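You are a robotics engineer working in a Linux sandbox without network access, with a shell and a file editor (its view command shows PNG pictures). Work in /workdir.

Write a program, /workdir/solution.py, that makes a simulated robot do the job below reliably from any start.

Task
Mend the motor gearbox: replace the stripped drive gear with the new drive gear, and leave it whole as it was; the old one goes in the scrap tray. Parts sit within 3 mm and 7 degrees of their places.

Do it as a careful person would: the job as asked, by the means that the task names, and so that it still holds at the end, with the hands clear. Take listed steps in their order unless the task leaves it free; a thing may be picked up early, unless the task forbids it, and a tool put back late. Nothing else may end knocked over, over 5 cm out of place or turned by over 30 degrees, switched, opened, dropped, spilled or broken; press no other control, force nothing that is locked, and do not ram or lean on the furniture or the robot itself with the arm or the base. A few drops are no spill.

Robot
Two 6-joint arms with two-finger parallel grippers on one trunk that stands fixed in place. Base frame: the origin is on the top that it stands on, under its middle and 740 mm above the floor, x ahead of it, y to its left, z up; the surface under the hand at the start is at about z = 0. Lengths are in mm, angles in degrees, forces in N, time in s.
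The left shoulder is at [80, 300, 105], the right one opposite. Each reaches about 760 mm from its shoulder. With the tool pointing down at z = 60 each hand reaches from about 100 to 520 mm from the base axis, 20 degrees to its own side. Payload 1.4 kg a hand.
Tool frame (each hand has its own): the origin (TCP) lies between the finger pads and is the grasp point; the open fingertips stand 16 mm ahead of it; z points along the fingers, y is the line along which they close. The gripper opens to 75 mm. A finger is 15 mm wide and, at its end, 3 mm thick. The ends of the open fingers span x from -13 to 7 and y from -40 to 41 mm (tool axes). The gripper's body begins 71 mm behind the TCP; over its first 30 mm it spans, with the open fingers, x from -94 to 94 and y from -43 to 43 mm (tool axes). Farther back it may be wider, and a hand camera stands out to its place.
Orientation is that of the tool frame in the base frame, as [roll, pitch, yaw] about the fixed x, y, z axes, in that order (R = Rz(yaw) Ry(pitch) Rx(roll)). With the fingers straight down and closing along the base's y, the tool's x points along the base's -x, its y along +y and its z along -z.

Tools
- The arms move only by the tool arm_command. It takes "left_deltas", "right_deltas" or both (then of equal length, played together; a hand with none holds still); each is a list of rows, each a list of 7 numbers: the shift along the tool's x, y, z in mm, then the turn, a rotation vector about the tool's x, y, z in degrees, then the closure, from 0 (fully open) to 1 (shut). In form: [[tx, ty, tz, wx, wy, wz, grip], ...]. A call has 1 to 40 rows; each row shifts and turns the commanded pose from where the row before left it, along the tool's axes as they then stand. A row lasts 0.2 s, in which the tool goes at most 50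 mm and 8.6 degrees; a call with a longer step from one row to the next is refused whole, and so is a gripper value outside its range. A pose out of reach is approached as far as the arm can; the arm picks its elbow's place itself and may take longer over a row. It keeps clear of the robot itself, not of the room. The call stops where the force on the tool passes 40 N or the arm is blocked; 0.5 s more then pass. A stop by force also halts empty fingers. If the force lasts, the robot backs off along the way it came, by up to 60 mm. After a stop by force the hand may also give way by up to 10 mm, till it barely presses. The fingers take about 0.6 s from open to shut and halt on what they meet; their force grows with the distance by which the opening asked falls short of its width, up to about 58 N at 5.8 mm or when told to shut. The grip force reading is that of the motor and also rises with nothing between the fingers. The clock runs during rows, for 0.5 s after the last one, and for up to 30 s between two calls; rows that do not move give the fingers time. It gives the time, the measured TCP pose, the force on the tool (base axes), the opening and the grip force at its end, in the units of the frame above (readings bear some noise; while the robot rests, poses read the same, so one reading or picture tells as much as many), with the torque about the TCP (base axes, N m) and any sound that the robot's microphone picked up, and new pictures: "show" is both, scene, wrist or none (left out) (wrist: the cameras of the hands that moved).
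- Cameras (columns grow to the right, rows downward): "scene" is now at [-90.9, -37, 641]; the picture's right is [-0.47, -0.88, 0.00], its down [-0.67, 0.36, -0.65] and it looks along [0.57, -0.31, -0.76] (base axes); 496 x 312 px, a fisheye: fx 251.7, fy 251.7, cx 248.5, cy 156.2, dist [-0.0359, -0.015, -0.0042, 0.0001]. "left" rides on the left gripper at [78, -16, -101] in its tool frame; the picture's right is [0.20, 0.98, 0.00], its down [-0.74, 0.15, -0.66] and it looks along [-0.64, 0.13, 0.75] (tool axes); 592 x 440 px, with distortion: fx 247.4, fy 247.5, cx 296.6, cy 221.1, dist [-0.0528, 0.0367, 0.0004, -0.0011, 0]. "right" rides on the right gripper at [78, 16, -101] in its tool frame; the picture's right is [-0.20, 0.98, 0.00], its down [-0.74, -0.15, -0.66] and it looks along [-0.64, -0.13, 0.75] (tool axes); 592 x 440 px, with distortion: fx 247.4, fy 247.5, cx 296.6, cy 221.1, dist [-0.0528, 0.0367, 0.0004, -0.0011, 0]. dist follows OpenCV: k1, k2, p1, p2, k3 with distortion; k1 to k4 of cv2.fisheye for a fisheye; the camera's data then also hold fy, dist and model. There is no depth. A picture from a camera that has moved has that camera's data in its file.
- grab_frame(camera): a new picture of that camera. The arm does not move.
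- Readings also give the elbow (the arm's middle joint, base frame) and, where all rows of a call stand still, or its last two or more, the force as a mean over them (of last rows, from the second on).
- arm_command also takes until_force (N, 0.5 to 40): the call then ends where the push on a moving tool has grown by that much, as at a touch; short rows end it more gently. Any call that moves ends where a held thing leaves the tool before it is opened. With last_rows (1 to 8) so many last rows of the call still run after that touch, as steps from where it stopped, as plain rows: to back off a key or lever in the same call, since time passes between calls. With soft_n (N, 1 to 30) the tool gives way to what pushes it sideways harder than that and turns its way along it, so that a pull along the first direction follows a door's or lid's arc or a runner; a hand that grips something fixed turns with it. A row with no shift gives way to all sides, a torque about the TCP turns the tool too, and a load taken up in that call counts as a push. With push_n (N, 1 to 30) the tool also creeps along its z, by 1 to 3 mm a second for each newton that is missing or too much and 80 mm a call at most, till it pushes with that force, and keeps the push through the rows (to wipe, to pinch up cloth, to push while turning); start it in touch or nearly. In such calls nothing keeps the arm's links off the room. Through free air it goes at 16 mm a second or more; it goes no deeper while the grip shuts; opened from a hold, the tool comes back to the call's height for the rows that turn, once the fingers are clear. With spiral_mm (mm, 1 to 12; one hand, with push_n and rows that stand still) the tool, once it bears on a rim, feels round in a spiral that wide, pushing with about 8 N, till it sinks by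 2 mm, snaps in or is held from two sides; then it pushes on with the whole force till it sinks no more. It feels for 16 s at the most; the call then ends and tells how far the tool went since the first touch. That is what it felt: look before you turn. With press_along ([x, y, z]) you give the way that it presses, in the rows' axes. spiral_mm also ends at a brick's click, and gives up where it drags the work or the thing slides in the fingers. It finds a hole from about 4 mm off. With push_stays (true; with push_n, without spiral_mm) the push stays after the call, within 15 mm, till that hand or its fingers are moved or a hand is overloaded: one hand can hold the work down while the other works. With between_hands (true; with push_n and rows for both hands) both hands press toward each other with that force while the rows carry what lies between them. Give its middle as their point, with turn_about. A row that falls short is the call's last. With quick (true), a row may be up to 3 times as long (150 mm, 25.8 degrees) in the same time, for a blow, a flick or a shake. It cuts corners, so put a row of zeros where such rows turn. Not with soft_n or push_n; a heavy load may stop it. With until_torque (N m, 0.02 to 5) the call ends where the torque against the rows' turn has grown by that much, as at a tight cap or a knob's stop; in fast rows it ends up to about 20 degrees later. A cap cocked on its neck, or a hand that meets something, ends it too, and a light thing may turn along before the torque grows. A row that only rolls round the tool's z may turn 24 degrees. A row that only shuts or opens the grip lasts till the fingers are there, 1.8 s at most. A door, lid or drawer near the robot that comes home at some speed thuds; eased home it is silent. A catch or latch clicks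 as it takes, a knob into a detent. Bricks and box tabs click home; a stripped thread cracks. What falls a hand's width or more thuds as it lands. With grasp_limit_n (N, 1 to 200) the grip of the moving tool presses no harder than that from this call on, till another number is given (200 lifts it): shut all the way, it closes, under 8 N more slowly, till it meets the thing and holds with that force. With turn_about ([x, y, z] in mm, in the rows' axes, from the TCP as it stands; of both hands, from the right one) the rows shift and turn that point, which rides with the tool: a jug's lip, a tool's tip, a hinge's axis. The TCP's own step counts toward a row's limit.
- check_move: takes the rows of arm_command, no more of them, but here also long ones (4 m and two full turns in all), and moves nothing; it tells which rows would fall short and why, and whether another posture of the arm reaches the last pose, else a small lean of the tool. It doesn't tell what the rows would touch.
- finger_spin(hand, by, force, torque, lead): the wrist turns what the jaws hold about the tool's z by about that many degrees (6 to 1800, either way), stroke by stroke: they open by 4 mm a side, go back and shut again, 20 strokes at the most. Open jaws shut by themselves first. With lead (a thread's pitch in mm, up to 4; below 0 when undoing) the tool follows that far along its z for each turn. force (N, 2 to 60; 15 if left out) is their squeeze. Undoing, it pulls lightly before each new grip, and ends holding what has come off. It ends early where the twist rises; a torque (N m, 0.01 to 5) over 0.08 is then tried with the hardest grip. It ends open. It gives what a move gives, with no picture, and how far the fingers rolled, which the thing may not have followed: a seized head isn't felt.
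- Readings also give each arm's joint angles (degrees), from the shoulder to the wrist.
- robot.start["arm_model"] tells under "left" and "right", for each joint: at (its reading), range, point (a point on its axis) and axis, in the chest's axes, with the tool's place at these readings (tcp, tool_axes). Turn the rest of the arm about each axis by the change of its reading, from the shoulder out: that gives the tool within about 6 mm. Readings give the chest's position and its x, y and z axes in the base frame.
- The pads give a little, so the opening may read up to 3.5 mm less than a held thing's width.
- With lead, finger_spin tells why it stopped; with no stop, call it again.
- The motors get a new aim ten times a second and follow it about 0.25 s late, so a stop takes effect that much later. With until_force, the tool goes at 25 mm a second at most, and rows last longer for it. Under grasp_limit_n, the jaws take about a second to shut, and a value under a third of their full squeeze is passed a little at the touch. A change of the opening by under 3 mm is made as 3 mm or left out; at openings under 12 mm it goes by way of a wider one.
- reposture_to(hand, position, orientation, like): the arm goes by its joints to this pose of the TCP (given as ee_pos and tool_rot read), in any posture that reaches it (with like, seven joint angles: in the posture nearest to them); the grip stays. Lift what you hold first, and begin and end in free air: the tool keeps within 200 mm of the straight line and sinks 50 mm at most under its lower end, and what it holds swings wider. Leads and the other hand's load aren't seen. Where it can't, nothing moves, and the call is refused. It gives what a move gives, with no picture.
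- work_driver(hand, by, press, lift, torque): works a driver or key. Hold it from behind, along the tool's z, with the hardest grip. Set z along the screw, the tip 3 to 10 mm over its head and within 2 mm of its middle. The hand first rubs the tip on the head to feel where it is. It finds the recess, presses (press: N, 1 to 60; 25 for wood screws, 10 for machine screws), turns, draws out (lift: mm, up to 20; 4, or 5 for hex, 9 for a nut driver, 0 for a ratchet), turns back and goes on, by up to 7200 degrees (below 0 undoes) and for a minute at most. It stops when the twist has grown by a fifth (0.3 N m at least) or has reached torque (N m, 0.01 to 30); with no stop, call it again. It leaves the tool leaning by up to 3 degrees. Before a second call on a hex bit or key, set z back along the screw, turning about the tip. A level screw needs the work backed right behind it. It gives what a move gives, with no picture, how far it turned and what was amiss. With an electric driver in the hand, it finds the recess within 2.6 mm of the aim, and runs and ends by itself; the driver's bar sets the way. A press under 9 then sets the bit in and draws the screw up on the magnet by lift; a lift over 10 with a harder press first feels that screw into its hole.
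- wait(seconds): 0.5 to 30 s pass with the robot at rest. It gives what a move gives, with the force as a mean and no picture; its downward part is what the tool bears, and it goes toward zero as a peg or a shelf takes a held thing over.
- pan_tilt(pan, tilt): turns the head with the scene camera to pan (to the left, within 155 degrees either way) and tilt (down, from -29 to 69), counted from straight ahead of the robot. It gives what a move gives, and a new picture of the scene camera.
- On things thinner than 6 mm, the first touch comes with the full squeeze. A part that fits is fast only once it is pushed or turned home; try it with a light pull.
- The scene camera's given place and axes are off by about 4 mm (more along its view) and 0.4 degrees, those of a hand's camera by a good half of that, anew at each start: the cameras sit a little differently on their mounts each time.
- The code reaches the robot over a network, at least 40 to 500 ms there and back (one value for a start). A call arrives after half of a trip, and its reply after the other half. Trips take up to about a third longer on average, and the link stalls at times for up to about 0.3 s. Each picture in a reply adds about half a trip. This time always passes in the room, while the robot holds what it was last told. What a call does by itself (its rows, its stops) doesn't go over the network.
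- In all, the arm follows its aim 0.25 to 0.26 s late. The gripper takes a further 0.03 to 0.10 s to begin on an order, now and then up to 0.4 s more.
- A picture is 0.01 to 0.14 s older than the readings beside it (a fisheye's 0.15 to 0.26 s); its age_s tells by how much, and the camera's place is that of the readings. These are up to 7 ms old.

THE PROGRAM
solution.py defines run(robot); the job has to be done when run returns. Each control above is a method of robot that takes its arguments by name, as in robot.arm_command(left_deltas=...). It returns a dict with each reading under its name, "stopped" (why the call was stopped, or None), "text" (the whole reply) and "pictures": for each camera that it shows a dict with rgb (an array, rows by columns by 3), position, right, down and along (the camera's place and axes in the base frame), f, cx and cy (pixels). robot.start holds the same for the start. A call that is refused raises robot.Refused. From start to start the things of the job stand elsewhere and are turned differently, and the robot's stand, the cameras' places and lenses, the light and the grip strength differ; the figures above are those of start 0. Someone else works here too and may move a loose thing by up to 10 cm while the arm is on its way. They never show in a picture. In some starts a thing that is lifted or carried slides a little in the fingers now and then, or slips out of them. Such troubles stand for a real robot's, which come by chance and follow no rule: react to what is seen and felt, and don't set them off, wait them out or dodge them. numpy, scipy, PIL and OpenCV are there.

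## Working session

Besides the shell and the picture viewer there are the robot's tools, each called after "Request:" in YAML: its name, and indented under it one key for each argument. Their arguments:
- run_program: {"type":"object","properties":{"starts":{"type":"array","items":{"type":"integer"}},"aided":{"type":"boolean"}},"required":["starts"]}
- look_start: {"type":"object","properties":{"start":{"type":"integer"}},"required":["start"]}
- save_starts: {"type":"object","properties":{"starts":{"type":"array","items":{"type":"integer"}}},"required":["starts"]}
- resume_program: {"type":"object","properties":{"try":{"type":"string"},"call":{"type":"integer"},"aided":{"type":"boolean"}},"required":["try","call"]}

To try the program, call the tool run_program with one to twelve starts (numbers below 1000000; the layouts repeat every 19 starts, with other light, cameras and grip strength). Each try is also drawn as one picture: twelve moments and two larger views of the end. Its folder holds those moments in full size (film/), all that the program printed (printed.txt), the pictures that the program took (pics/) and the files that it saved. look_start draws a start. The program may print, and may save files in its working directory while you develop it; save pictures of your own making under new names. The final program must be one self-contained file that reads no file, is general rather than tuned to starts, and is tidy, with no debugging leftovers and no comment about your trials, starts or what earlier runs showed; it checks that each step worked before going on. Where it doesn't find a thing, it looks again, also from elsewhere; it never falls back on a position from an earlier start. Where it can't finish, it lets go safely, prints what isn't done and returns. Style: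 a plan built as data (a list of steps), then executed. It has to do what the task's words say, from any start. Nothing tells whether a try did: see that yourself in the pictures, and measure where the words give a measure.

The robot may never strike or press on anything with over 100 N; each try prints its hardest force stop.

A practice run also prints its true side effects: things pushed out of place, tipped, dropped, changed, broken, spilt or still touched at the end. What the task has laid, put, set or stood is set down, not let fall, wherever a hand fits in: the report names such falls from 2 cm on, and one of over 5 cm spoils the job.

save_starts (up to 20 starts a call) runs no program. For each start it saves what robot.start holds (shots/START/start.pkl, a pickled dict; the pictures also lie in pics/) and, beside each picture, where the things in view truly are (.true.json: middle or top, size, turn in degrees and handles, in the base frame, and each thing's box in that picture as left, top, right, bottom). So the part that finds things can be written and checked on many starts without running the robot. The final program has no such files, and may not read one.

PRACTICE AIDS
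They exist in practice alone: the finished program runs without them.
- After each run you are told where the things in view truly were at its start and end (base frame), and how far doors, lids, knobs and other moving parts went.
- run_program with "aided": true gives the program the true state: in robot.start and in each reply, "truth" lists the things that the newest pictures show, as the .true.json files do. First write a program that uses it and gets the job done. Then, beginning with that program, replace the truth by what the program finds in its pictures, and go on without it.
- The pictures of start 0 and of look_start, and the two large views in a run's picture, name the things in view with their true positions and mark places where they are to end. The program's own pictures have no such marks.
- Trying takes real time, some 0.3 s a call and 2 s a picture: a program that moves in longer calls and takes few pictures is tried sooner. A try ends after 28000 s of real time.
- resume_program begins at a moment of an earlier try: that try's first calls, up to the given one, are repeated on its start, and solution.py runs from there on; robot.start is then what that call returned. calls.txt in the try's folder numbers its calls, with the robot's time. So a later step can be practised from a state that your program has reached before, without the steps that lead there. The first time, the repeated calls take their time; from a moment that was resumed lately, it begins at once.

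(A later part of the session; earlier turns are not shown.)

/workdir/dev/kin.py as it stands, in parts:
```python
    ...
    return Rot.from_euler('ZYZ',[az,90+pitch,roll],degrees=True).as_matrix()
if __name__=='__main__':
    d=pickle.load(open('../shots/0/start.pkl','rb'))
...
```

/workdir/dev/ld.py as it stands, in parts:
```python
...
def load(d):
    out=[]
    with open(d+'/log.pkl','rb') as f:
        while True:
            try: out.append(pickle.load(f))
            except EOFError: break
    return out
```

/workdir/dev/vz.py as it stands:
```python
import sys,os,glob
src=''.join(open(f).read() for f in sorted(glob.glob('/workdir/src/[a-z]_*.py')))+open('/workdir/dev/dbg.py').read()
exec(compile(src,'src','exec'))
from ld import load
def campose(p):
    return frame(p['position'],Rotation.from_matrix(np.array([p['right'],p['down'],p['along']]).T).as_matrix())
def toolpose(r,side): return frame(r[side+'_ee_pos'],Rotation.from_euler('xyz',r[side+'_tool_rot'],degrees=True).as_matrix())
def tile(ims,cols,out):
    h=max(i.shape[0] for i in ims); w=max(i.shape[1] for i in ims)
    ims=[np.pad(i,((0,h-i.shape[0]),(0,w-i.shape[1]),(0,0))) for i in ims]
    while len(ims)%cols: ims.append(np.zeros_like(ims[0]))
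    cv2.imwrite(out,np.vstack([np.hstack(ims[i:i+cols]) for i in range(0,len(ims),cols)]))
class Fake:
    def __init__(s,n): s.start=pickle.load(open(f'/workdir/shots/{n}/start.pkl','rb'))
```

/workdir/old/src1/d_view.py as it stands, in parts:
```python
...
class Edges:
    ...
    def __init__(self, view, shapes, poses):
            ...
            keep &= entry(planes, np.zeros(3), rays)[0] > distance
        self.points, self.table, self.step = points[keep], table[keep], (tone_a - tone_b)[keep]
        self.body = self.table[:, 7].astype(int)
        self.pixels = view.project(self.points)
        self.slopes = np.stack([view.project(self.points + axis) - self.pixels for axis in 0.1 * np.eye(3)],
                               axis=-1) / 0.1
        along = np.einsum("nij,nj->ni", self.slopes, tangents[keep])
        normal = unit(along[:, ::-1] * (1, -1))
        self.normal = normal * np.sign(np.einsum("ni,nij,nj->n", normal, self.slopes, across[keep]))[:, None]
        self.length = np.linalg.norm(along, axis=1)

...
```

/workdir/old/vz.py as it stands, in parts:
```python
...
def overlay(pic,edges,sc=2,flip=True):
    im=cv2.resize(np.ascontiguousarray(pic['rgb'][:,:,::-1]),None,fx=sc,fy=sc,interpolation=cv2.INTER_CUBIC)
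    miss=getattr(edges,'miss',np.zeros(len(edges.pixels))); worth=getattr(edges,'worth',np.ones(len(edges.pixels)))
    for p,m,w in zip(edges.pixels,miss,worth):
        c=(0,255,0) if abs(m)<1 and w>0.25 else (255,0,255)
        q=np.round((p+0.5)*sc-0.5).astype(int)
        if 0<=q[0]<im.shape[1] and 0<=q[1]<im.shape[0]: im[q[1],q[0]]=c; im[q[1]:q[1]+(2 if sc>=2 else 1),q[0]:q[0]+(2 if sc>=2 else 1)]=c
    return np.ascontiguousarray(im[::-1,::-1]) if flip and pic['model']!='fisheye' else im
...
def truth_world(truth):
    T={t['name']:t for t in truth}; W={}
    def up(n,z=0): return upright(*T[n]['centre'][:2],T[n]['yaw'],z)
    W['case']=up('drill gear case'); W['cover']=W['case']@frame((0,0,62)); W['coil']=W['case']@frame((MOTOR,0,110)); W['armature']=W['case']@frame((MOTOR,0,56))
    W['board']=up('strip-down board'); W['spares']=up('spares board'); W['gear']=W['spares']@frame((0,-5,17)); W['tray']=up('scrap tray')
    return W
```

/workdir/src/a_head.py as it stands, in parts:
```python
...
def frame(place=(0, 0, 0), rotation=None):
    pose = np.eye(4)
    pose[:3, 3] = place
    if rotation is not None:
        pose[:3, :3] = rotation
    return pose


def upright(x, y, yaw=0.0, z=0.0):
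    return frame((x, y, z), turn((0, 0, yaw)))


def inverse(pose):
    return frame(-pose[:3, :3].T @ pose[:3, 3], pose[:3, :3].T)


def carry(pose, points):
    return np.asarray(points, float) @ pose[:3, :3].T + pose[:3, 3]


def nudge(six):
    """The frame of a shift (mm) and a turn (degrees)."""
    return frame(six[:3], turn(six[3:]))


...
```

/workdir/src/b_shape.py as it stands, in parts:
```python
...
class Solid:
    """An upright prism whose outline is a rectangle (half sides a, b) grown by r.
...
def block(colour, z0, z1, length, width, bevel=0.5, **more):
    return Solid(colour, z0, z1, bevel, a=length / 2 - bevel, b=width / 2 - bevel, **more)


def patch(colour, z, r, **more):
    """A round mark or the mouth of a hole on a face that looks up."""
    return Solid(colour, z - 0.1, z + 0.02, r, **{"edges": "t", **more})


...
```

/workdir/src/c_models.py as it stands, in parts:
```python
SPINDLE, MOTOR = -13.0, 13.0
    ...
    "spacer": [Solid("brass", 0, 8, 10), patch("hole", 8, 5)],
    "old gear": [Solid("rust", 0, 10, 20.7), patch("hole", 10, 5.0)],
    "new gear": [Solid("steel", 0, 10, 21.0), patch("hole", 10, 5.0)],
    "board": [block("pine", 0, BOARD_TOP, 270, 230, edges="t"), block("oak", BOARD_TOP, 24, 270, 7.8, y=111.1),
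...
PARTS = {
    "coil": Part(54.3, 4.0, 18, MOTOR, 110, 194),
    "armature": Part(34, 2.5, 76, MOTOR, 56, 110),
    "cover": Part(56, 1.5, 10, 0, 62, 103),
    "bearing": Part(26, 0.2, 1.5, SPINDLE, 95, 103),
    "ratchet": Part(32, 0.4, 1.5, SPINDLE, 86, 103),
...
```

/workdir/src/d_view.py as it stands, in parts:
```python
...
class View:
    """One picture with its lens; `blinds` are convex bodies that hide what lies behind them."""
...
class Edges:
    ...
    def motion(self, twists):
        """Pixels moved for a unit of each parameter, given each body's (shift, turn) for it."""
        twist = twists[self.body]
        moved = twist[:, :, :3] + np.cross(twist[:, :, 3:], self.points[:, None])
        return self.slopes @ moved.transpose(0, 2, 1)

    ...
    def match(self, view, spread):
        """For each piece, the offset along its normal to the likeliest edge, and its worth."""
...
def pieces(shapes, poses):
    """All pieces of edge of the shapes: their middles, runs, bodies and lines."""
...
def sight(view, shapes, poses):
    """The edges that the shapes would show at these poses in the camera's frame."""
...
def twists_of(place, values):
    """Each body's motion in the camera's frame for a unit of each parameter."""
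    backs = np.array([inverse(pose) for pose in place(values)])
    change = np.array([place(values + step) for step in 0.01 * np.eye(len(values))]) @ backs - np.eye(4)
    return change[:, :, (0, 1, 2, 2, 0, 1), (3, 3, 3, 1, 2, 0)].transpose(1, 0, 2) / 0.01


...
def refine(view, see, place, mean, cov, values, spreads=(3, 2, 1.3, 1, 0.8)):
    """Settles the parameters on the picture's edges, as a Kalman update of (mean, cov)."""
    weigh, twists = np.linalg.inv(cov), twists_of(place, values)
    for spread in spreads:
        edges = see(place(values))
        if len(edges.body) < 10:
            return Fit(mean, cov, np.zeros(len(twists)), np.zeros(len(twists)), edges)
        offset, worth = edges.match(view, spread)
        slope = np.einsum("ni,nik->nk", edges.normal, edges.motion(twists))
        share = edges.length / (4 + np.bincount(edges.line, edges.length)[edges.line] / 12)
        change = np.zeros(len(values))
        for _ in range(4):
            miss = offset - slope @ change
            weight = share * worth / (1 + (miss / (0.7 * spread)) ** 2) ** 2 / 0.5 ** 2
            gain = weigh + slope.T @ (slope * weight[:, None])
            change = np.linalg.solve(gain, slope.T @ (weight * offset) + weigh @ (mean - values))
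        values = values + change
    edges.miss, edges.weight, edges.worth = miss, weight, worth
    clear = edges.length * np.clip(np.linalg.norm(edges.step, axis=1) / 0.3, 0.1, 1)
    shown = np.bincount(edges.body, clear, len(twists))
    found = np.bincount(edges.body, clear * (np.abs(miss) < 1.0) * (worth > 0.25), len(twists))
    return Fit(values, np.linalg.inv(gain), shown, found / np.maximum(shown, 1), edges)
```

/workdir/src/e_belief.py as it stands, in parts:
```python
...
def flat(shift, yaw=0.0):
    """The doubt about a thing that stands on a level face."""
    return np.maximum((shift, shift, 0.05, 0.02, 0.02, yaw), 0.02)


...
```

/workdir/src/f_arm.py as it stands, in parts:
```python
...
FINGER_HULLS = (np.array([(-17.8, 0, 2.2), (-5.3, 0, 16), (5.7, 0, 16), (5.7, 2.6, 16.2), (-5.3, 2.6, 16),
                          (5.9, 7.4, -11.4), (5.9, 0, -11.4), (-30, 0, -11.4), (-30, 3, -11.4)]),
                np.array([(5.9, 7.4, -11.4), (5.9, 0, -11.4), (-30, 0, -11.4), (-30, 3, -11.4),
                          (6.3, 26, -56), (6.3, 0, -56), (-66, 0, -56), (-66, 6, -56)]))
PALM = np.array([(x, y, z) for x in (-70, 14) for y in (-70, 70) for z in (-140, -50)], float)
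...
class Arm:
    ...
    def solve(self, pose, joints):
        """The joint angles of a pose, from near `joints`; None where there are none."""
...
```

View /tmp/m.jpg

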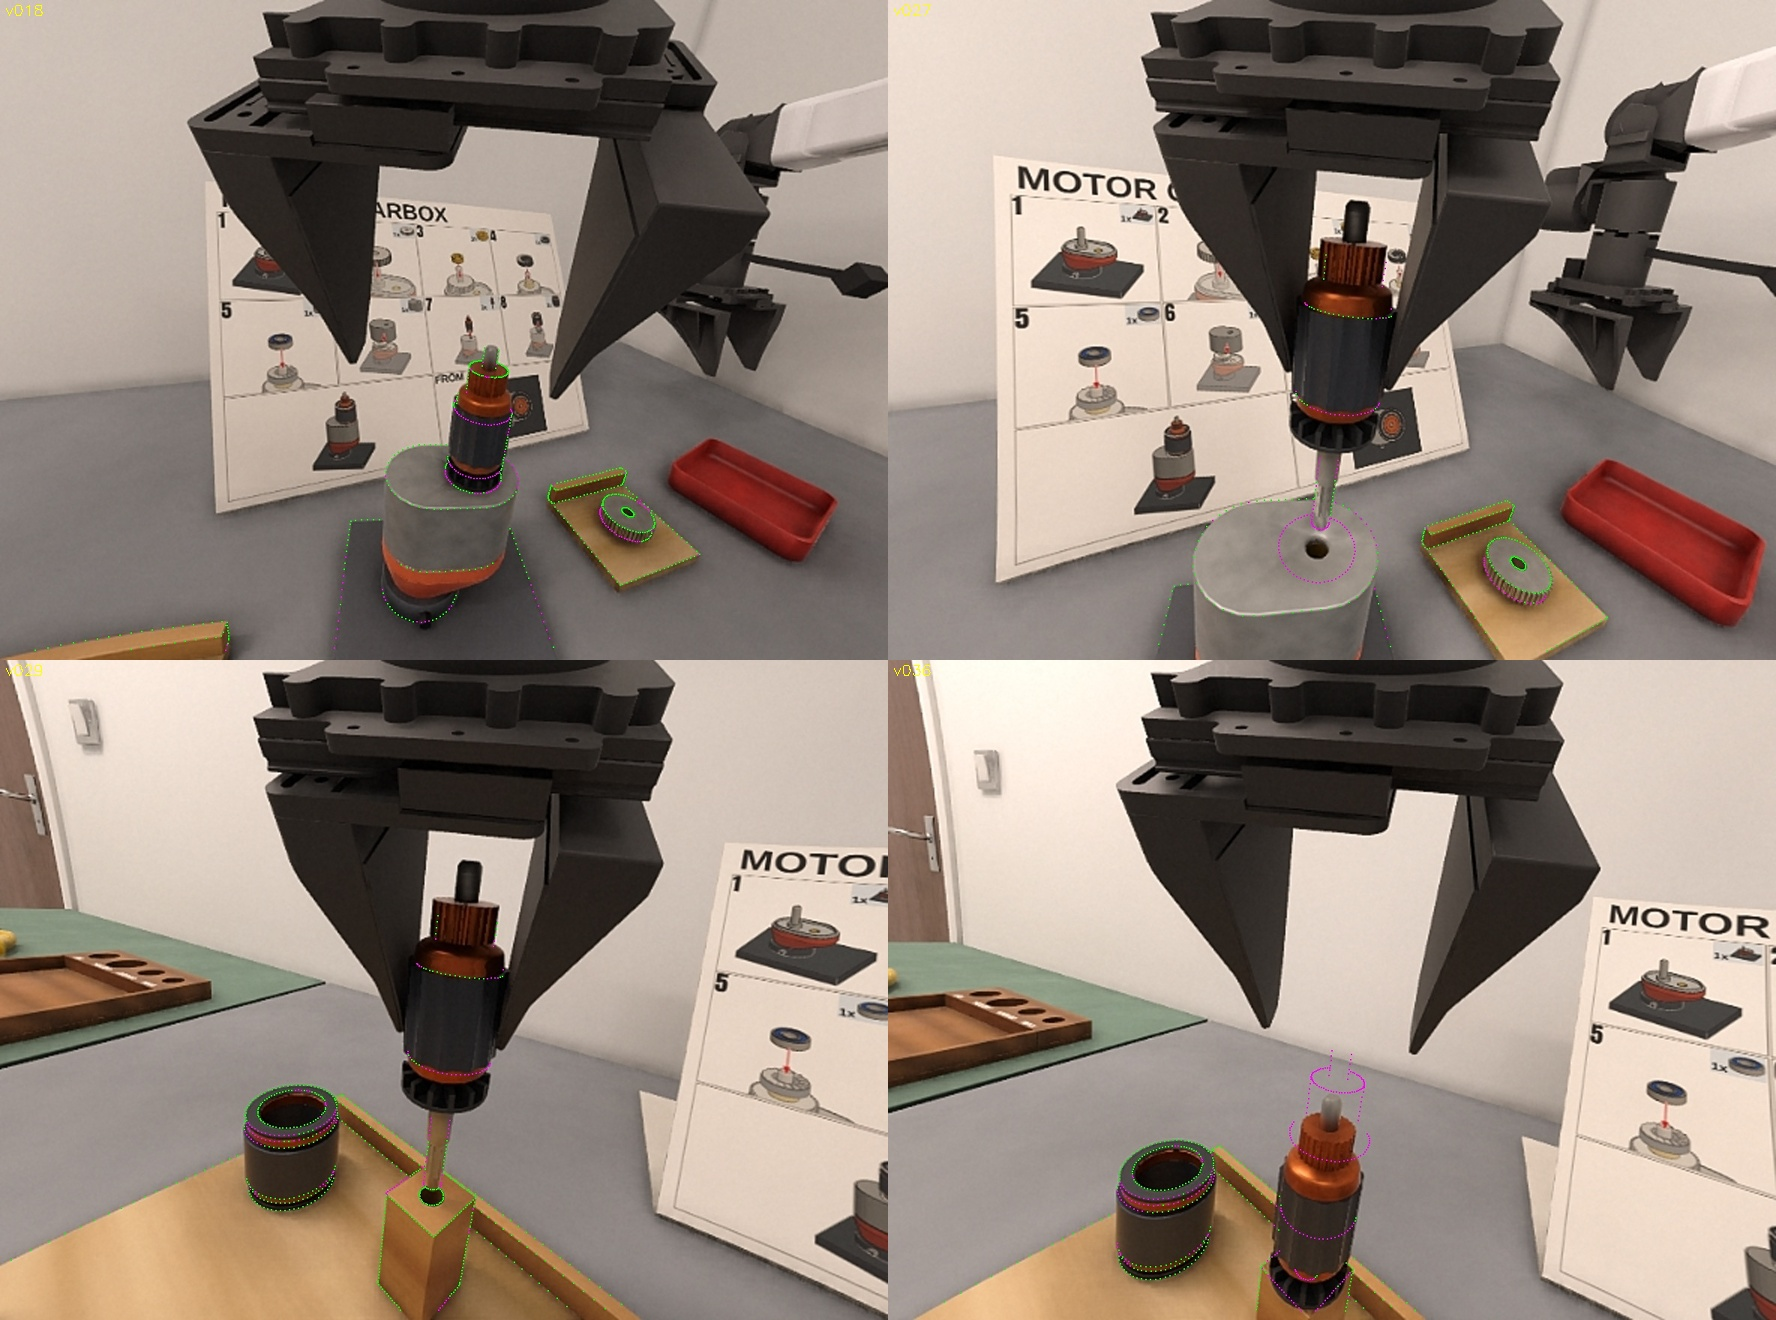

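View /workdir/runs/006_start5/film.png

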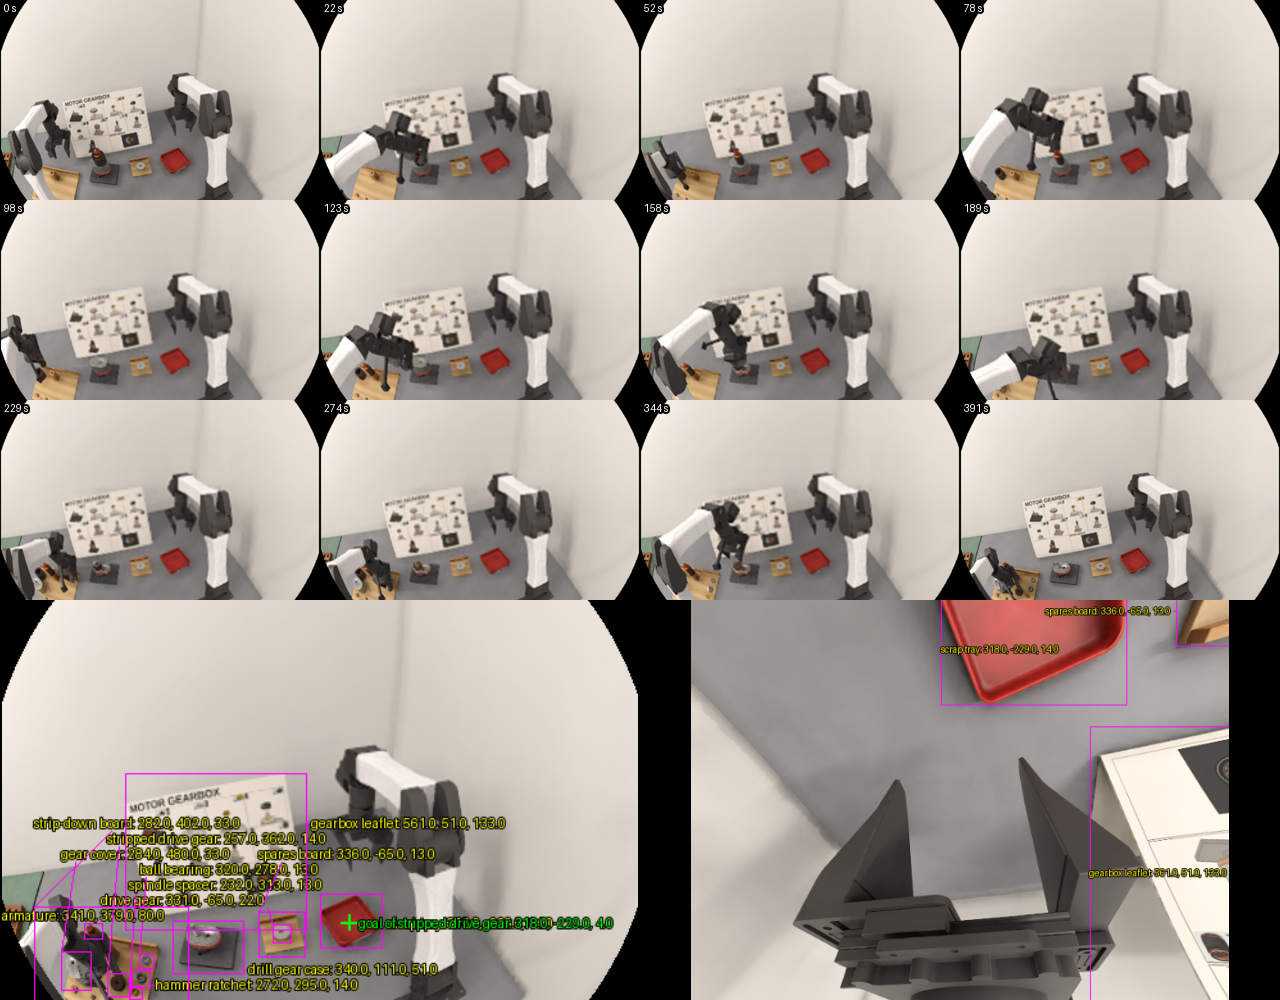

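```bash
cd /workdir && cat dev/crop.py dev/grid.py dev/ld.py; ls runs/006_start5/pics | head; python - <<'E'
import pickle,json,glob
for n in (0,1,2,3,5):
    f=glob.glob(f'/workdir/shots/{n}/pics/*scene.true.json')[0]
    d=json.load(open(f)); d=d if isinstance(d,list) else d.get('things',d)
    print(n,[(t['name'][:8],t.get('yaw')) for t in d])
print(d[0])
E
```

```text
import sys, numpy as np, cv2
# crop.py out scale gamma file:x0,y0,x1,y1 ...   (coordinates in the upright picture)
out=sys.argv[1]; sc=float(sys.argv[2]); g=float(sys.argv[3]); ims=[]
for a in sys.argv[4:]:
    f,b=a.split(':'); x0,y0,x1,y1=map(int,b.split(','))
    im=cv2.imread(f)
    if 'scene' not in f: im=im[::-1,::-1]
    im=cv2.resize(im[y0:y1,x0:x1],None,fx=sc,fy=sc,interpolation=cv2.INTER_CUBIC)
    ims.append((255*(im/255.)**g).astype(np.uint8))
h=max(i.shape[0] for i in ims)
cv2.imwrite(out,np.hstack([np.pad(i,((0,h-i.shape[0]),(0,4),(0,0))) for i in ims]))
import sys, numpy as np, cv2
# grid.py out scale gamma file:x0,y0,x1,y1 ... upright coordinates with tick grid
out=sys.argv[1]; sc=float(sys.argv[2]); g=float(sys.argv[3]); ims=[]
for a in sys.argv[4:]:
    f,b=a.split(':'); x0,y0,x1,y1=map(int,b.split(','))
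    im=cv2.imread(f)
    if 'scene' not in f: im=im[::-1,::-1]
    im=cv2.resize(im[y0:y1,x0:x1],None,fx=sc,fy=sc,interpolation=cv2.INTER_CUBIC)
    im=(255*(im/255.)**g).astype(np.uint8)
    for x in range((x0+19)//20*20,x1,20):
        cv2.putText(im,str(x),(int((x-x0+.5)*sc)-12,12),0,0.4,(0,0,255),1)
        for y in range((y0+19)//20*20,y1,20):
            cv2.circle(im,(int((x-x0+.5)*sc),int((y-y0+.5)*sc)),1,(0,0,255),-1)
    for y in range((y0+19)//20*20,y1,20): cv2.putText(im,str(y),(0,int((y-y0+.5)*sc)+4),0,0.4,(0,0,255),1)
    ims.append(im)
h=max(i.shape[0] for i in ims)
cv2.imwrite(out,np.hstack([np.pad(i,((0,h-i.shape[0]),(0,4),(0,0))) for i in ims]))
import pickle
def load(d):
    out=[]
    with open(d+'/log.pkl','rb') as f:
        while True:
            try: out.append(pickle.load(f))
            except EOFError: break
    return out
000_left.json
000_left.png
000_right.json
000_right.png
000_scene.json
000_scene.png
001_left.json
001_left.png
002_left.json
002_left.png
0 [('drill ge', -71.0), ('drive ge', -100.0), ('armature', -71.0), ('field co', -71.0), ('gear cov', -71.0), ('scrap', -56.0), ('scrap tr', -56.0), ('strip-do', -88.0), ('gearbox ', -90.0), ('spares b', -100.0)]
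1 [('drill ge', -67.0), ('drive ge', -81.0), ('armature', -67.0), ('field co', -67.0), ('gear cov', -67.0), ('scrap', -79.0), ('scrap tr', -79.0), ('strip-do', -74.0), ('gearbox ', -93.0), ('spares b', -81.0)]
2 [('drill ge', -57.0), ('drive ge', -99.0), ('armature', -57.0), ('field co', -57.0), ('gear cov', -57.0), ('scrap', -126.0), ('scrap tr', -126.0), ('strip-do', -81.0), ('spares b', -99.0), ('gearbox ', -87.0)]
3 [('drill ge', -58.0), ('drive ge', -89.0), ('armature', -58.0), ('field co', -58.0), ('gear cov', -58.0), ('scrap', -91.0), ('scrap tr', -91.0), ('strip-do', -86.0), ('gearbox ', -91.0), ('spares b', -89.0)]
5 [('drill ge', -107.0), ('drive ge', -93.0), ('armature', -107.0), ('field co', -107.0), ('gear cov', -107.0), ('scrap', -80.0), ('scrap tr', -80.0), ('strip-do', -105.0), ('spares b', -93.0), ('gearbox ', -90.0)]
{'name': 'drill gear case', 'centre': [340.0, 111.0, 51.0], 'size': [132.0, 110.0, 102.0], 'yaw': -107.0, 'tilt': 0, 'foot_top_z': [0.0, 103.0], 'box': [133, 251, 188, 291]}
```

```bash
cd /workdir && P=runs/006_start5/pics; python dev/grid.py /tmp/a.jpg 3.6 0.7 $P/027_left.png:240,120,350,400 $P/029_left.png:250,120,350,400 $P/022_left.png:220,160,350,440 $P/036_left.png:240,270,350,440; python dev/grid.py /tmp/b.jpg 3.5 0.75 $P/041_left.png:190,200,400,440 $P/058_left.png:170,200,420,440
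```

```text
[ WARN:0@0.065] global loadsave.cpp:275 findDecoder imread_('runs/006_start5/pics/029_left.png'): can't open/read file: check file path/integrity
Traceback (most recent call last):
  File "/workdir/dev/grid.py", line 7, in <module>
    if 'scene' not in f: im=im[::-1,::-1]
                            ~~^^^^^^^^^^^
TypeError: 'NoneType' object is not subscriptable
[ WARN:0@0.013] global loadsave.cpp:275 findDecoder imread_('runs/006_start5/pics/041_left.png'): can't open/read file: check file path/integrity
Traceback (most recent call last):
  File "/workdir/dev/grid.py", line 7, in <module>
    if 'scene' not in f: im=im[::-1,::-1]
                            ~~^^^^^^^^^^^
TypeError: 'NoneType' object is not subscriptable
```

View /tmp/a.jpg

```text
The path /tmp/a.jpg does not exist. Please provide a valid path.
```

View /tmp/b.jpg

```text
The path /tmp/b.jpg does not exist. Please provide a valid path.
```

```bash
cd /workdir && ls runs/006_start5/pics | wc -l; cat > dev/unpack.py <<'E'
from vz import *
d=sys.argv[1]; os.makedirs('/tmp/p',exist_ok=True)
for f in glob.glob('/tmp/p/*'): os.remove(f)
for tag,e in load(d):
    if tag=='look': cv2.imwrite('/tmp/p/%03d%s.png'%(e['n'],'_scene' if e['side']=='scene' else ''),e['pic']['rgb'][:,:,::-1])
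E
python dev/unpack.py runs/006_start5; P=/tmp/p; python dev/grid.py /tmp/a.jpg 3.6 0.7 $P/027.png:240,120,350,400 $P/029.png:250,120,360,400 $P/022.png:240,160,350,440 $P/036.png:240,270,350,440; python dev/grid.py /tmp/b.jpg 3.5 0.75 $P/041.png:190,200,400,440 $P/058.png:170,200,420,440
```

```text
250
```

View /tmp/a.jpg

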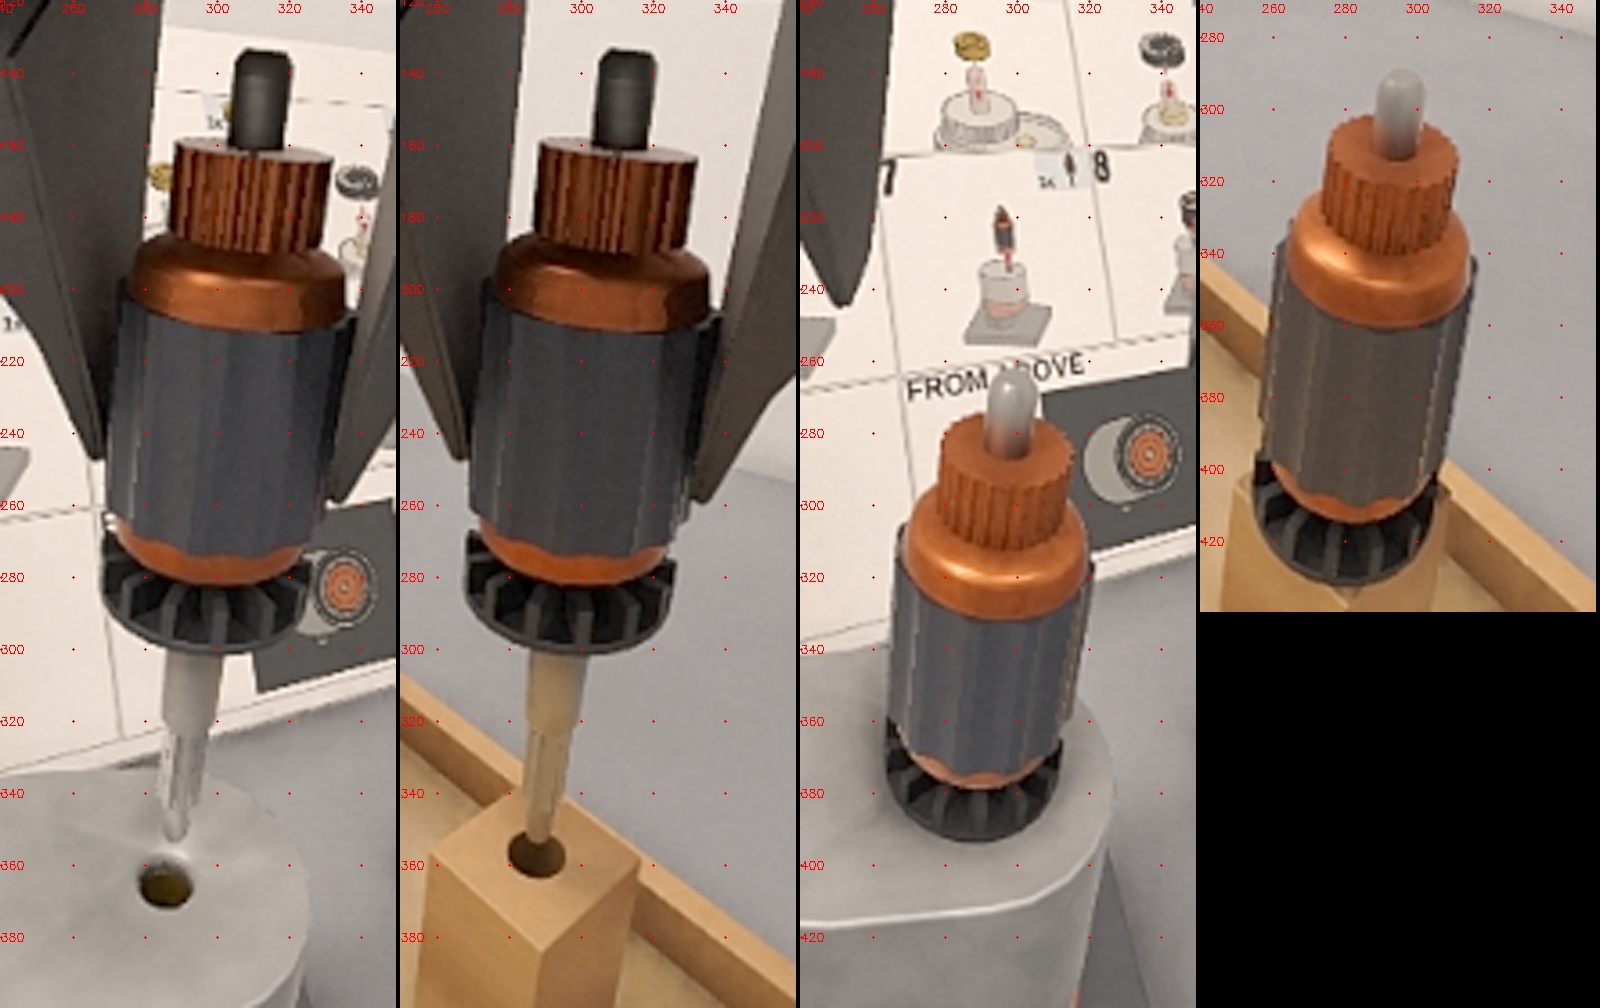

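View /tmp/b.jpg

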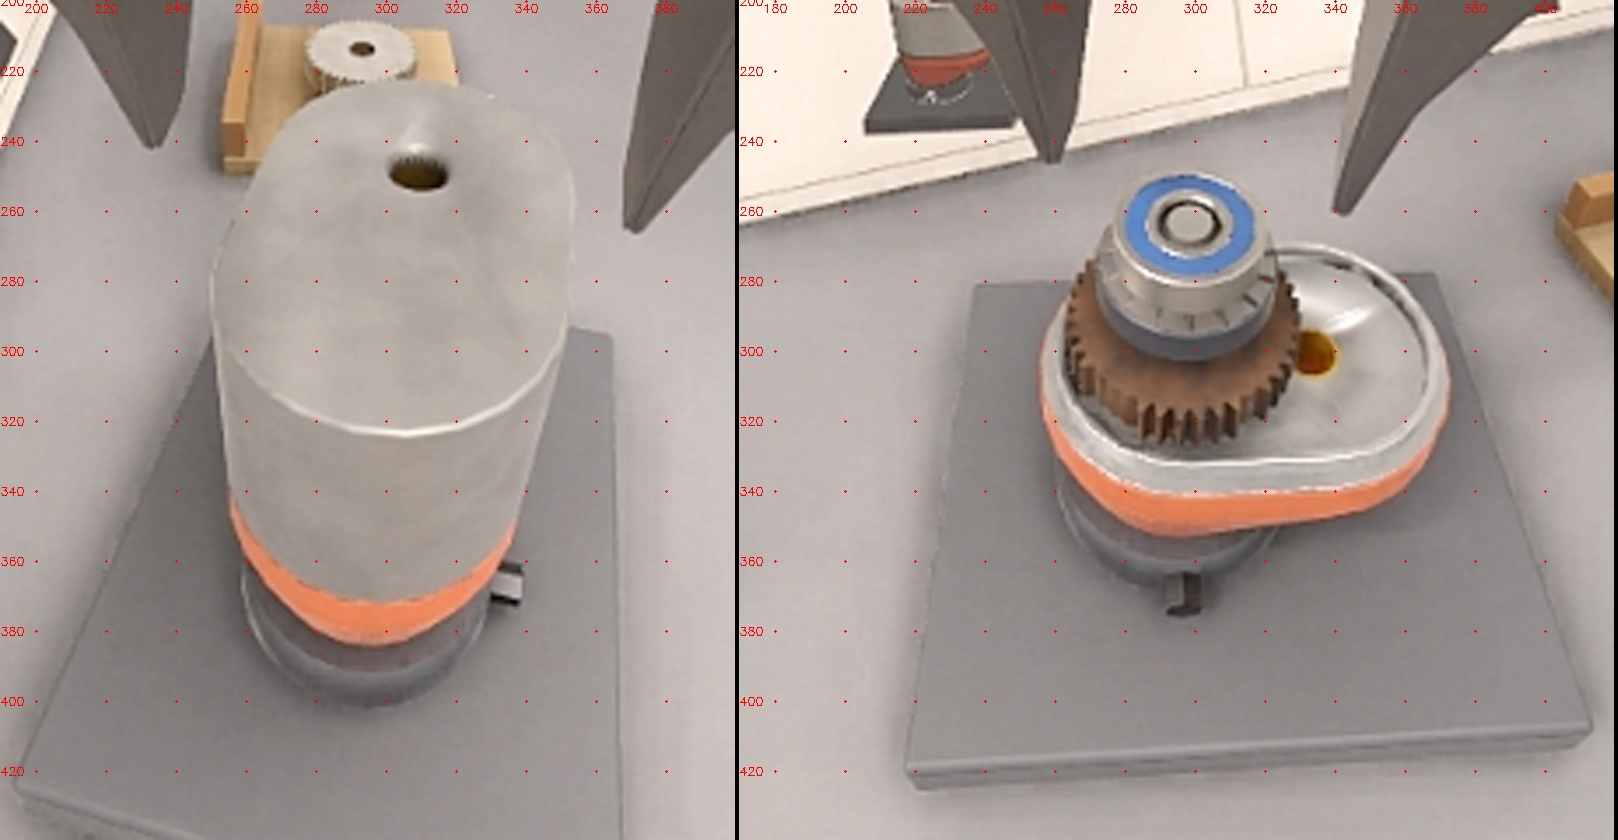

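```bash
cd /workdir && cat > dev/ba.py <<'E'
# bundle adjustment of model dimensions over logged looks
from vz import *
import scipy.sparse as sp, scipy.sparse.linalg as spl
class Prob:
    def __init__(s, model, theta, doubt, looks, prior):
        s.model, s.names = model, list(theta); s.th0 = np.array([theta[k] for k in s.names], float); s.th = s.th0.copy()
        s.sd = np.array([doubt.get(k, 1.5) for k in s.names]); s.looks = looks; s.n = len(s.th); s.x = list(s.th); s.x0 = list(s.th); s.psd = list(s.sd); s.seg = {}
        for L in looks:
            L['cam'] = s.new((2, 2, 2, .7, .7, .7))
            L['items'] = []
            for name, key, pose, sd, held in prior(L):
                if key not in s.seg: s.seg[key] = (s.new(sd), pose)
                L['items'].append((name, key, held))
        s.x, s.x0, s.psd = map(np.array, (s.x, s.x0, s.psd))
    def new(s, sd):
        i = len(s.x); s.x += [0] * 6; s.x0 += [0] * 6; s.psd += list(sd); return np.arange(i, i + 6)
    def wp(s, key, x):
        idx, pose = s.seg[key]
        if isinstance(pose, tuple): return s.wp(pose[0], x) @ pose[1] @ nudge(x[idx])
        return pose @ nudge(x[idx])
    def deps(s, key):
        idx, pose = s.seg[key]
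        return np.r_[idx, s.deps(pose[0])] if isinstance(pose, tuple) else idx
    def poses(s, L, x):
        back = inverse(L['eye'] @ nudge(x[L['cam']]))
        return [s.wp(k, x) if held else back @ s.wp(k, x) for _, k, held in L['items']]
    def theta(s, x=None): return dict(zip(s.names, (s.x if x is None else x)[:s.n]))
    def view(s, L):
        if 'view' not in L:
            back = inverse(L['mount']); hulls = [(hull + (0, L['width'] / 2, 0)) * (1, side, 1) for hull in FINGER_HULLS for side in (1, -1)]
            L['view'] = View(L['pic'], [ConvexHull(carry(back, hull)).equations - (0, 0, 0, 1.2) for hull in [*hulls, PALM]])
        return L['view']
    def step(s, spread, fixed=False):
        S = s.model(s.theta()); DS = []
        for i in range(s.n):
            x = s.x.copy(); x[i] += 1e-3; DS.append(s.model(s.theta(x)))
        sig = lambda sh: [(o.z0, o.z1, o.r, *o.centre, *o.half) for o in sh]
        touch = {n: [i for i in range(s.n) if sig(DS[i][n]) != sig(S[n])] for n in S}
        N = len(s.x); H = np.diag(1 / s.psd ** 2); g = (s.x0 - s.x) / s.psd ** 2; s.stat = {}; s.info = np.zeros(s.n)
        for L in s.looks:
            v = s.view(L); names = [it[0] for it in L['items']]; shapes = [S[n] for n in names]; P = s.poses(L, s.x)
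            e = sight(v, shapes, P); L['edges'] = e
            if len(e.body) < 10: continue
            off, worth = e.match(v, spread); e.miss, e.worth = off, worth
            idx = np.unique(np.r_[L['cam'], np.concatenate([s.deps(k) for _, k, _ in L['items']])])
            def place(vals):
                x = s.x.copy(); x[idx] = vals; return s.poses(L, x)
            J = np.einsum('ni,nik->nk', e.normal, e.motion(twists_of(place, s.x[idx])))
            Jt = np.zeros((len(off), s.n)); first = 0
            for b, (n, p) in enumerate(zip(names, P)):
                p0 = pieces([S[n]], [p])[0]; m = np.flatnonzero(e.body == b)
                if len(m) and not fixed:
                    for i in touch[n]:
                        p1 = pieces([DS[i][n]], [p])[0]
                        if p1.shape == p0.shape:
                            d = (p1 - p0)[e.kept[m] - first] / 1e-3; d[np.linalg.norm(d, axis=1) > 5] = 0
                            Jt[m, i] = np.einsum('ni,nij,nj->n', e.normal[m], e.slopes[m], d)
                first += len(p0)
                if len(m):
                    c = e.length[m] * np.clip(np.linalg.norm(e.step[m], axis=1) / .3, .1, 1); st = s.stat.setdefault(n, np.zeros(2)); st += (c.sum(), c @ ((np.abs(off[m]) < 1) & (worth[m] > .25)))
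            share = e.length / (4 + np.bincount(e.line, e.length)[e.line] / 12)
            w = share * worth / (1 + (off / (0.7 * spread)) ** 2) ** 2 / 0.25
            J = np.c_[Jt, J]; ii = np.r_[np.arange(s.n), idx]
            H[np.ix_(ii, ii)] += J.T @ (J * w[:, None]); g[ii] += J.T @ (w * off)
        s.x = s.x + 1.3 * np.linalg.solve(H, g); s.H = H
    def report(s):
        C = np.sqrt(np.diag(np.linalg.inv(s.H)))[:s.n]
        print(', '.join('%s=%.2f' % (k, v) + ('' if c < .15 else '(±%.1f)' % c) for k, v, c in zip(s.names, s.x, C)))
        print({n: round(b / a, 2) for n, (a, b) in s.stat.items()})
    def draw(s, ns, out, box=None, sc=3, cols=3):
        ims = []
        for n in ns:
            n, b = n if isinstance(n, tuple) else (n, box)
            L = [L for L in s.looks if L['n'] == n][0]; im = overlay(L['pic'], L['edges'], sc)
            if b: im = im[b[1] * sc:b[3] * sc, b[0] * sc:b[2] * sc]
            ims.append(im)
        tile(ims, cols, out)
E
cat > dev/ba1.py <<'E'
from ba import *
def model(t):
    g = type('T', (), t)
    return {
    "case": [block("iron", 0, g.c_pz, g.c_pl, g.c_pw, 1.5, edges="t"),
             Solid("iron", g.c_pz, 25, g.c_cr, x=SPINDLE, edges="f"),
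             Solid("orange", 25, 52, 19, x=SPINDLE, edges=""),
             Solid("orange", 52, g.c_z, g.c_r, a=g.c_a, edges="ts"),
             Solid("zinc", 61.7, 66, 24.5, a=12.8, edges="", hollow=True),
             patch("bush", g.c_bz, g.c_br, x=MOTOR),
             Solid("steel", 62, 102, g.c_sr, x=SPINDLE, edges="s")],
    "cover": [Solid("zinc", 0, g.v_z, g.v_r, a=g.v_a, edges="ts"), patch("hole", g.v_z, g.v_h, x=g.v_x)],
    "coil": [Solid("black", 0, g.k_z1, g.k_r1), Solid("copper", g.k_z1, g.k_z2, 24, edges=""), Solid("blue", g.k_z2, g.k_z3, g.k_r),
             Solid("copper", g.k_z3, g.k_z4, 24, edges=""), Solid("black", g.k_z4, g.k_z, g.k_r1), patch("hole", g.k_z, g.k_h)],
    "armature": [Solid("steel", 0, 6, g.a_r0, edges="s"), Solid("steel", 6, 27, g.a_r1, edges="s"), Solid("steel", 27, g.a_z2, g.a_r2, edges="s"), Solid("black", g.a_z2, g.a_z2 + 7, g.a_r3, edges="fs"),
                 Solid("copper", g.a_z4, g.a_z5, g.a_r4, edges="f"), Solid("blue", g.a_z5, g.a_z6, g.a_r5),
                 Solid("copper", g.a_z6, g.a_z7, g.a_r4, edges="s"), Solid("copper", g.a_z7, g.a_z8, g.a_r7, edges="ts"),
                 Solid("steel", g.a_z8, 137, g.a_r8, edges="s")],
    "bearing": [Solid("steel", 0, g.b_z, g.b_r, edges="fs"), patch("seal", g.b_z + .02, g.b_s), patch("steel", g.b_z + .04, g.b_i), patch("hole", g.b_z + .06, g.b_h)],
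    "ratchet": [Solid("ratchet", 0, g.r_z, g.r_r), patch("hole", g.r_z, g.r_h)],
    "spacer": [Solid("brass", 0, g.s_z, g.s_r), patch("hole", g.s_z, g.s_h)],
    "old gear": [Solid("rust", 0, g.o_z, g.o_r), patch("hole", g.o_z, g.o_h)],
    "new gear": [Solid("steel", 0, g.n_z, g.n_r), patch("hole", g.n_z, g.n_h)],
    "board": [block("pine", 0, g.d_z, g.d_l, g.d_w, edges="t"), block("oak", g.d_z, g.d_rz, g.d_l, g.d_rw, y=g.d_ry),
              *(Solid("oak", g.d_z, 20, 13, x=x, y=-80, edges="") for x in (-94, -31, 31, 94))],
    "rest": [block("oak", g.d_z, g.e_z, g.e_l, g.e_l), patch("hole", g.e_z, g.e_h)],
    "spares": [block("pine", 0, g.p_z, g.p_l, g.p_l, edges="t"), block("oak", g.p_z, g.p_rz, g.p_l, g.p_rw, y=g.p_ry)]}
theta = dict(c_pz=15, c_pl=132, c_pw=110, c_cr=26.3, c_z=61.6, c_r=27.9, c_a=12.8, c_bz=62, c_br=5, c_sr=4, v_z=48, v_r=28, v_a=12, v_h=5.5, v_x=13,
  k_z1=5.4, k_z2=9.4, k_z3=44.6, k_z4=48, k_z=52, k_r1=25.7, k_r=26.6, k_h=19.3, a_r0=2.8, a_r1=4, a_r2=5, a_z2=54, a_r3=17, a_z4=62, a_r4=15.2, a_z5=67, a_z6=104, a_r5=16.8, a_z7=112, a_z8=125.3, a_r7=10.8, a_r8=3.9,
  b_z=8, b_r=13, b_s=10.7, b_i=7, b_h=5, r_z=8, r_r=16, r_h=5, s_z=8, s_r=10, s_h=5, o_z=10, o_r=20.7, o_h=5, n_z=10, n_r=21, n_h=5,
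  d_z=8.7, d_l=270, d_w=230, d_rz=24, d_rw=7.8, d_ry=111.1, e_z=64.5, e_l=29.5, e_h=5.5, p_z=9, p_l=90, p_rz=25, p_rw=7.4, p_ry=41.3)
doubt = dict(c_pl=.1, c_pw=.1, d_l=.2, d_w=.2, p_l=.1, v_x=.1)
if __name__ == '__main__':
    looks = [e for t, e in load('/workdir/runs/006_start5') if t == 'look' and e['tag'] not in ('settle',) and e['n'] < 113 and e['n'] not in (34, 35, 97, 98)]
    tr = looks[0]['truth']; tr = [L for L in looks if L['n'] == 4][0]['truth']
    up = lambda n: upright(*tr[n]['centre'][:2], tr[n]['yaw'])
    last = {}
    for L in looks:
        for n, (p, par) in L['things'].items(): last[n, par] = (L, p)
    def prior(L):
        out = []
        for n, (p, par) in L['things'].items():
            key = (n, par)
            if n in ('case', 'board', 'spares'): out.append((n, n, up({'case': 'drill gear case', 'board': 'strip-down board', 'spares': 'spares board'}[n]), flat(.5, .5), False))
        for n, (p, par) in L['things'].items():
            key = (n, par)
            if par is None: continue
            if par == 'left': out.append((n, key, inverse(L['eye']) @ p, (1.5, 1.5, 1.5, 1.5, 1.5, .01 if n != 'cover' else 1), True))
            elif par == 'case': out.append((n, key, ('case', frame((PARTS[n].x, 0, PARTS[n].z))), (.3, .3, .1, .2, .2, .02), False))
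            elif n == 'armature': out.append((n, key, ('board', frame((7.8, 62, 11))), (1, 1, 1, .5, .5, .01), False))
            elif n == 'rest': out.append((n, key, ('board', frame((7.8, 62, 0))), flat(1, .1), False))
            elif n == 'new gear': out.append((n, key, ('spares', frame((0, -4.6, 17))), (1, 1, .3, .1, .1, .01), False))
            elif n == 'spacer': pass
            else: out.append((n, key, ('board', inverse(last['board', None][0]['things']['board'][0]) @ last[key][1]), (1, 1, .2, .01, .01, 2 * (n == 'cover') + .01), False))
        return out
    P = Prob(model, theta, doubt, looks, prior)
    for sp_, f in ((3, 1), (2, 1), (3, 0), (3, 0), (2, 0), (2, 0), (1.5, 0), (1.2, 0), (1, 0), (1, 0)): P.step(sp_, f)
    P.report()
    for k, (i, p) in P.seg.items(): print(k, P.x[i])
    P.draw([(27, (240, 120, 350, 400)), (29, (250, 120, 360, 400)), (22, (240, 160, 350, 440)), (36, (240, 270, 350, 440))], '/tmp/a.jpg', sc=4, cols=4)
    P.draw([41, 58, 48, 90, 111, 53], '/tmp/b.jpg', (170, 200, 420, 440), sc=2, cols=3)
E
export OMP_NUM_THREADS=1; time python dev/ba1.py
```

```text
c_pz=14.72, c_pl=131.84, c_pw=109.84, c_cr=26.38, c_z=61.15, c_r=27.73, c_a=12.98, c_bz=61.61, c_br=5.28, c_sr=4.99, v_z=47.52, v_r=27.89, v_a=13.03, v_h=5.80, v_x=12.98, k_z1=5.14, k_z2=8.23, k_z3=43.93, k_z4=47.58, k_z=52.07, k_r1=25.66, k_r=25.26, k_h=19.51, a_r0=2.43(±0.6), a_r1=3.86, a_r2=4.87, a_z2=53.94(±0.2), a_r3=16.82, a_z4=65.10(±0.2), a_r4=14.98, a_z5=71.20(±0.2), a_z6=104.50(±0.2), a_r5=17.36, a_z7=112.00(±1.5), a_z8=125.03(±0.2), a_r7=10.96, a_r8=3.93, b_z=7.71, b_r=12.65, b_s=11.02, b_i=7.43, b_h=5.30, r_z=7.02, r_r=16.08, r_h=4.75, s_z=7.09(±0.2), s_r=10.17, s_h=5.92, o_z=9.97, o_r=21.53, o_h=5.41, n_z=10.49(±0.2), n_r=21.17, n_h=5.05, d_z=8.94, d_l=270.25(±0.2),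 d_w=230.02(±0.2), d_rz=24.34, d_rw=7.67, d_ry=111.08(±0.2), e_z=64.41, e_l=29.30, e_h=5.64, p_z=8.93(±0.2), p_l=90.03, p_rz=24.42(±0.2), p_rw=7.59, p_ry=41.29
{'board': np.float64(0.98), 'rest': np.float64(0.92), 'case': np.float64(0.79), 'spares': np.float64(0.98), 'cover': np.float64(0.83), 'coil': np.float64(0.82), 'armature': np.float64(0.89), 'new gear': np.float64(0.68), 'old gear': np.float64(0.63), 'ratchet': np.float64(0.82), 'bearing': np.float64(0.78), 'spacer': np.float64(0.72)}
case [-0.24  0.28 -0.01 -0.01 -0.02  0.34]
board [ 0.08  0.03  0.02 -0.01  0.   -0.29]
spares [ 0.37  0.1  -0.01  0.01 -0.01  0.08]
('cover', 'case') [-0.11 -0.04 -0.05  0.1  -0.04 -0.  ]
('coil', 'case') [-0.08 -0.17  0.06 -0.17 -0.01  0.  ]
('armature', 'case') [ 0.1  -0.2   0.04 -0.19 -0.06  0.  ]
('bearing', 'case') [-0.23 -0.36 -0.01  0.01  0.01 -0.  ]
('ratchet', 'case') [-0.14 -0.08  0.03  0.02 -0.06 -0.  ]
('spacer', 'case') [-0.09  0.04  0.01  0.02 -0.01 -0.  ]
('old gear', 'case') [ 0.27  0.56 -0.11 -0.26 -0.04 -0.  ]
('new gear', 'spares') [-0.01 -0.43 -0.22 -0.07  0.01 -0.  ]
('rest', 'board') [-0.11  0.33  0.01 -0.    0.    0.02]
('coil', 'left') [-0.04 -0.13 -0.07 -0.51  0.2  -0.  ]
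('coil', 'board') [ 0.11  0.54  0.01 -0.    0.   -0.  ]
('armature', 'left') [-0.3  -1.57 -1.49  2.71 -1.08  0.  ]
('armature', 'rest') [ 0.22 -0.24 -0.18 -0.15  0.06 -0.  ]
('cover', 'left') [-0.97  0.68  1.09  1.02  0.36  0.05]
('cover', 'board') [ 0.26  0.19  0.16 -0.    0.   -0.59]
('bearing', 'left') [ 0.06 -0.15  0.53  0.25 -0.51  0.  ]
('bearing', 'board') [-0.28  0.53  0.05 -0.    0.   -0.  ]
('ratchet', 'left') [ 0.11  0.46  0.08  0.3  -0.09  0.  ]
('ratchet', 'board') [ 0.27  0.06  0.1  -0.   -0.   -0.  ]
('spacer', 'left') [ 0.01  1.02 -0.04 -0.05 -0.08  0.  ]
('old gear', 'left') [ 0.1   1.59 -1.41 -1.95  0.89 -0.  ]
real	1m22.786s
user	1m22.054s
sys	0m0.695s
```

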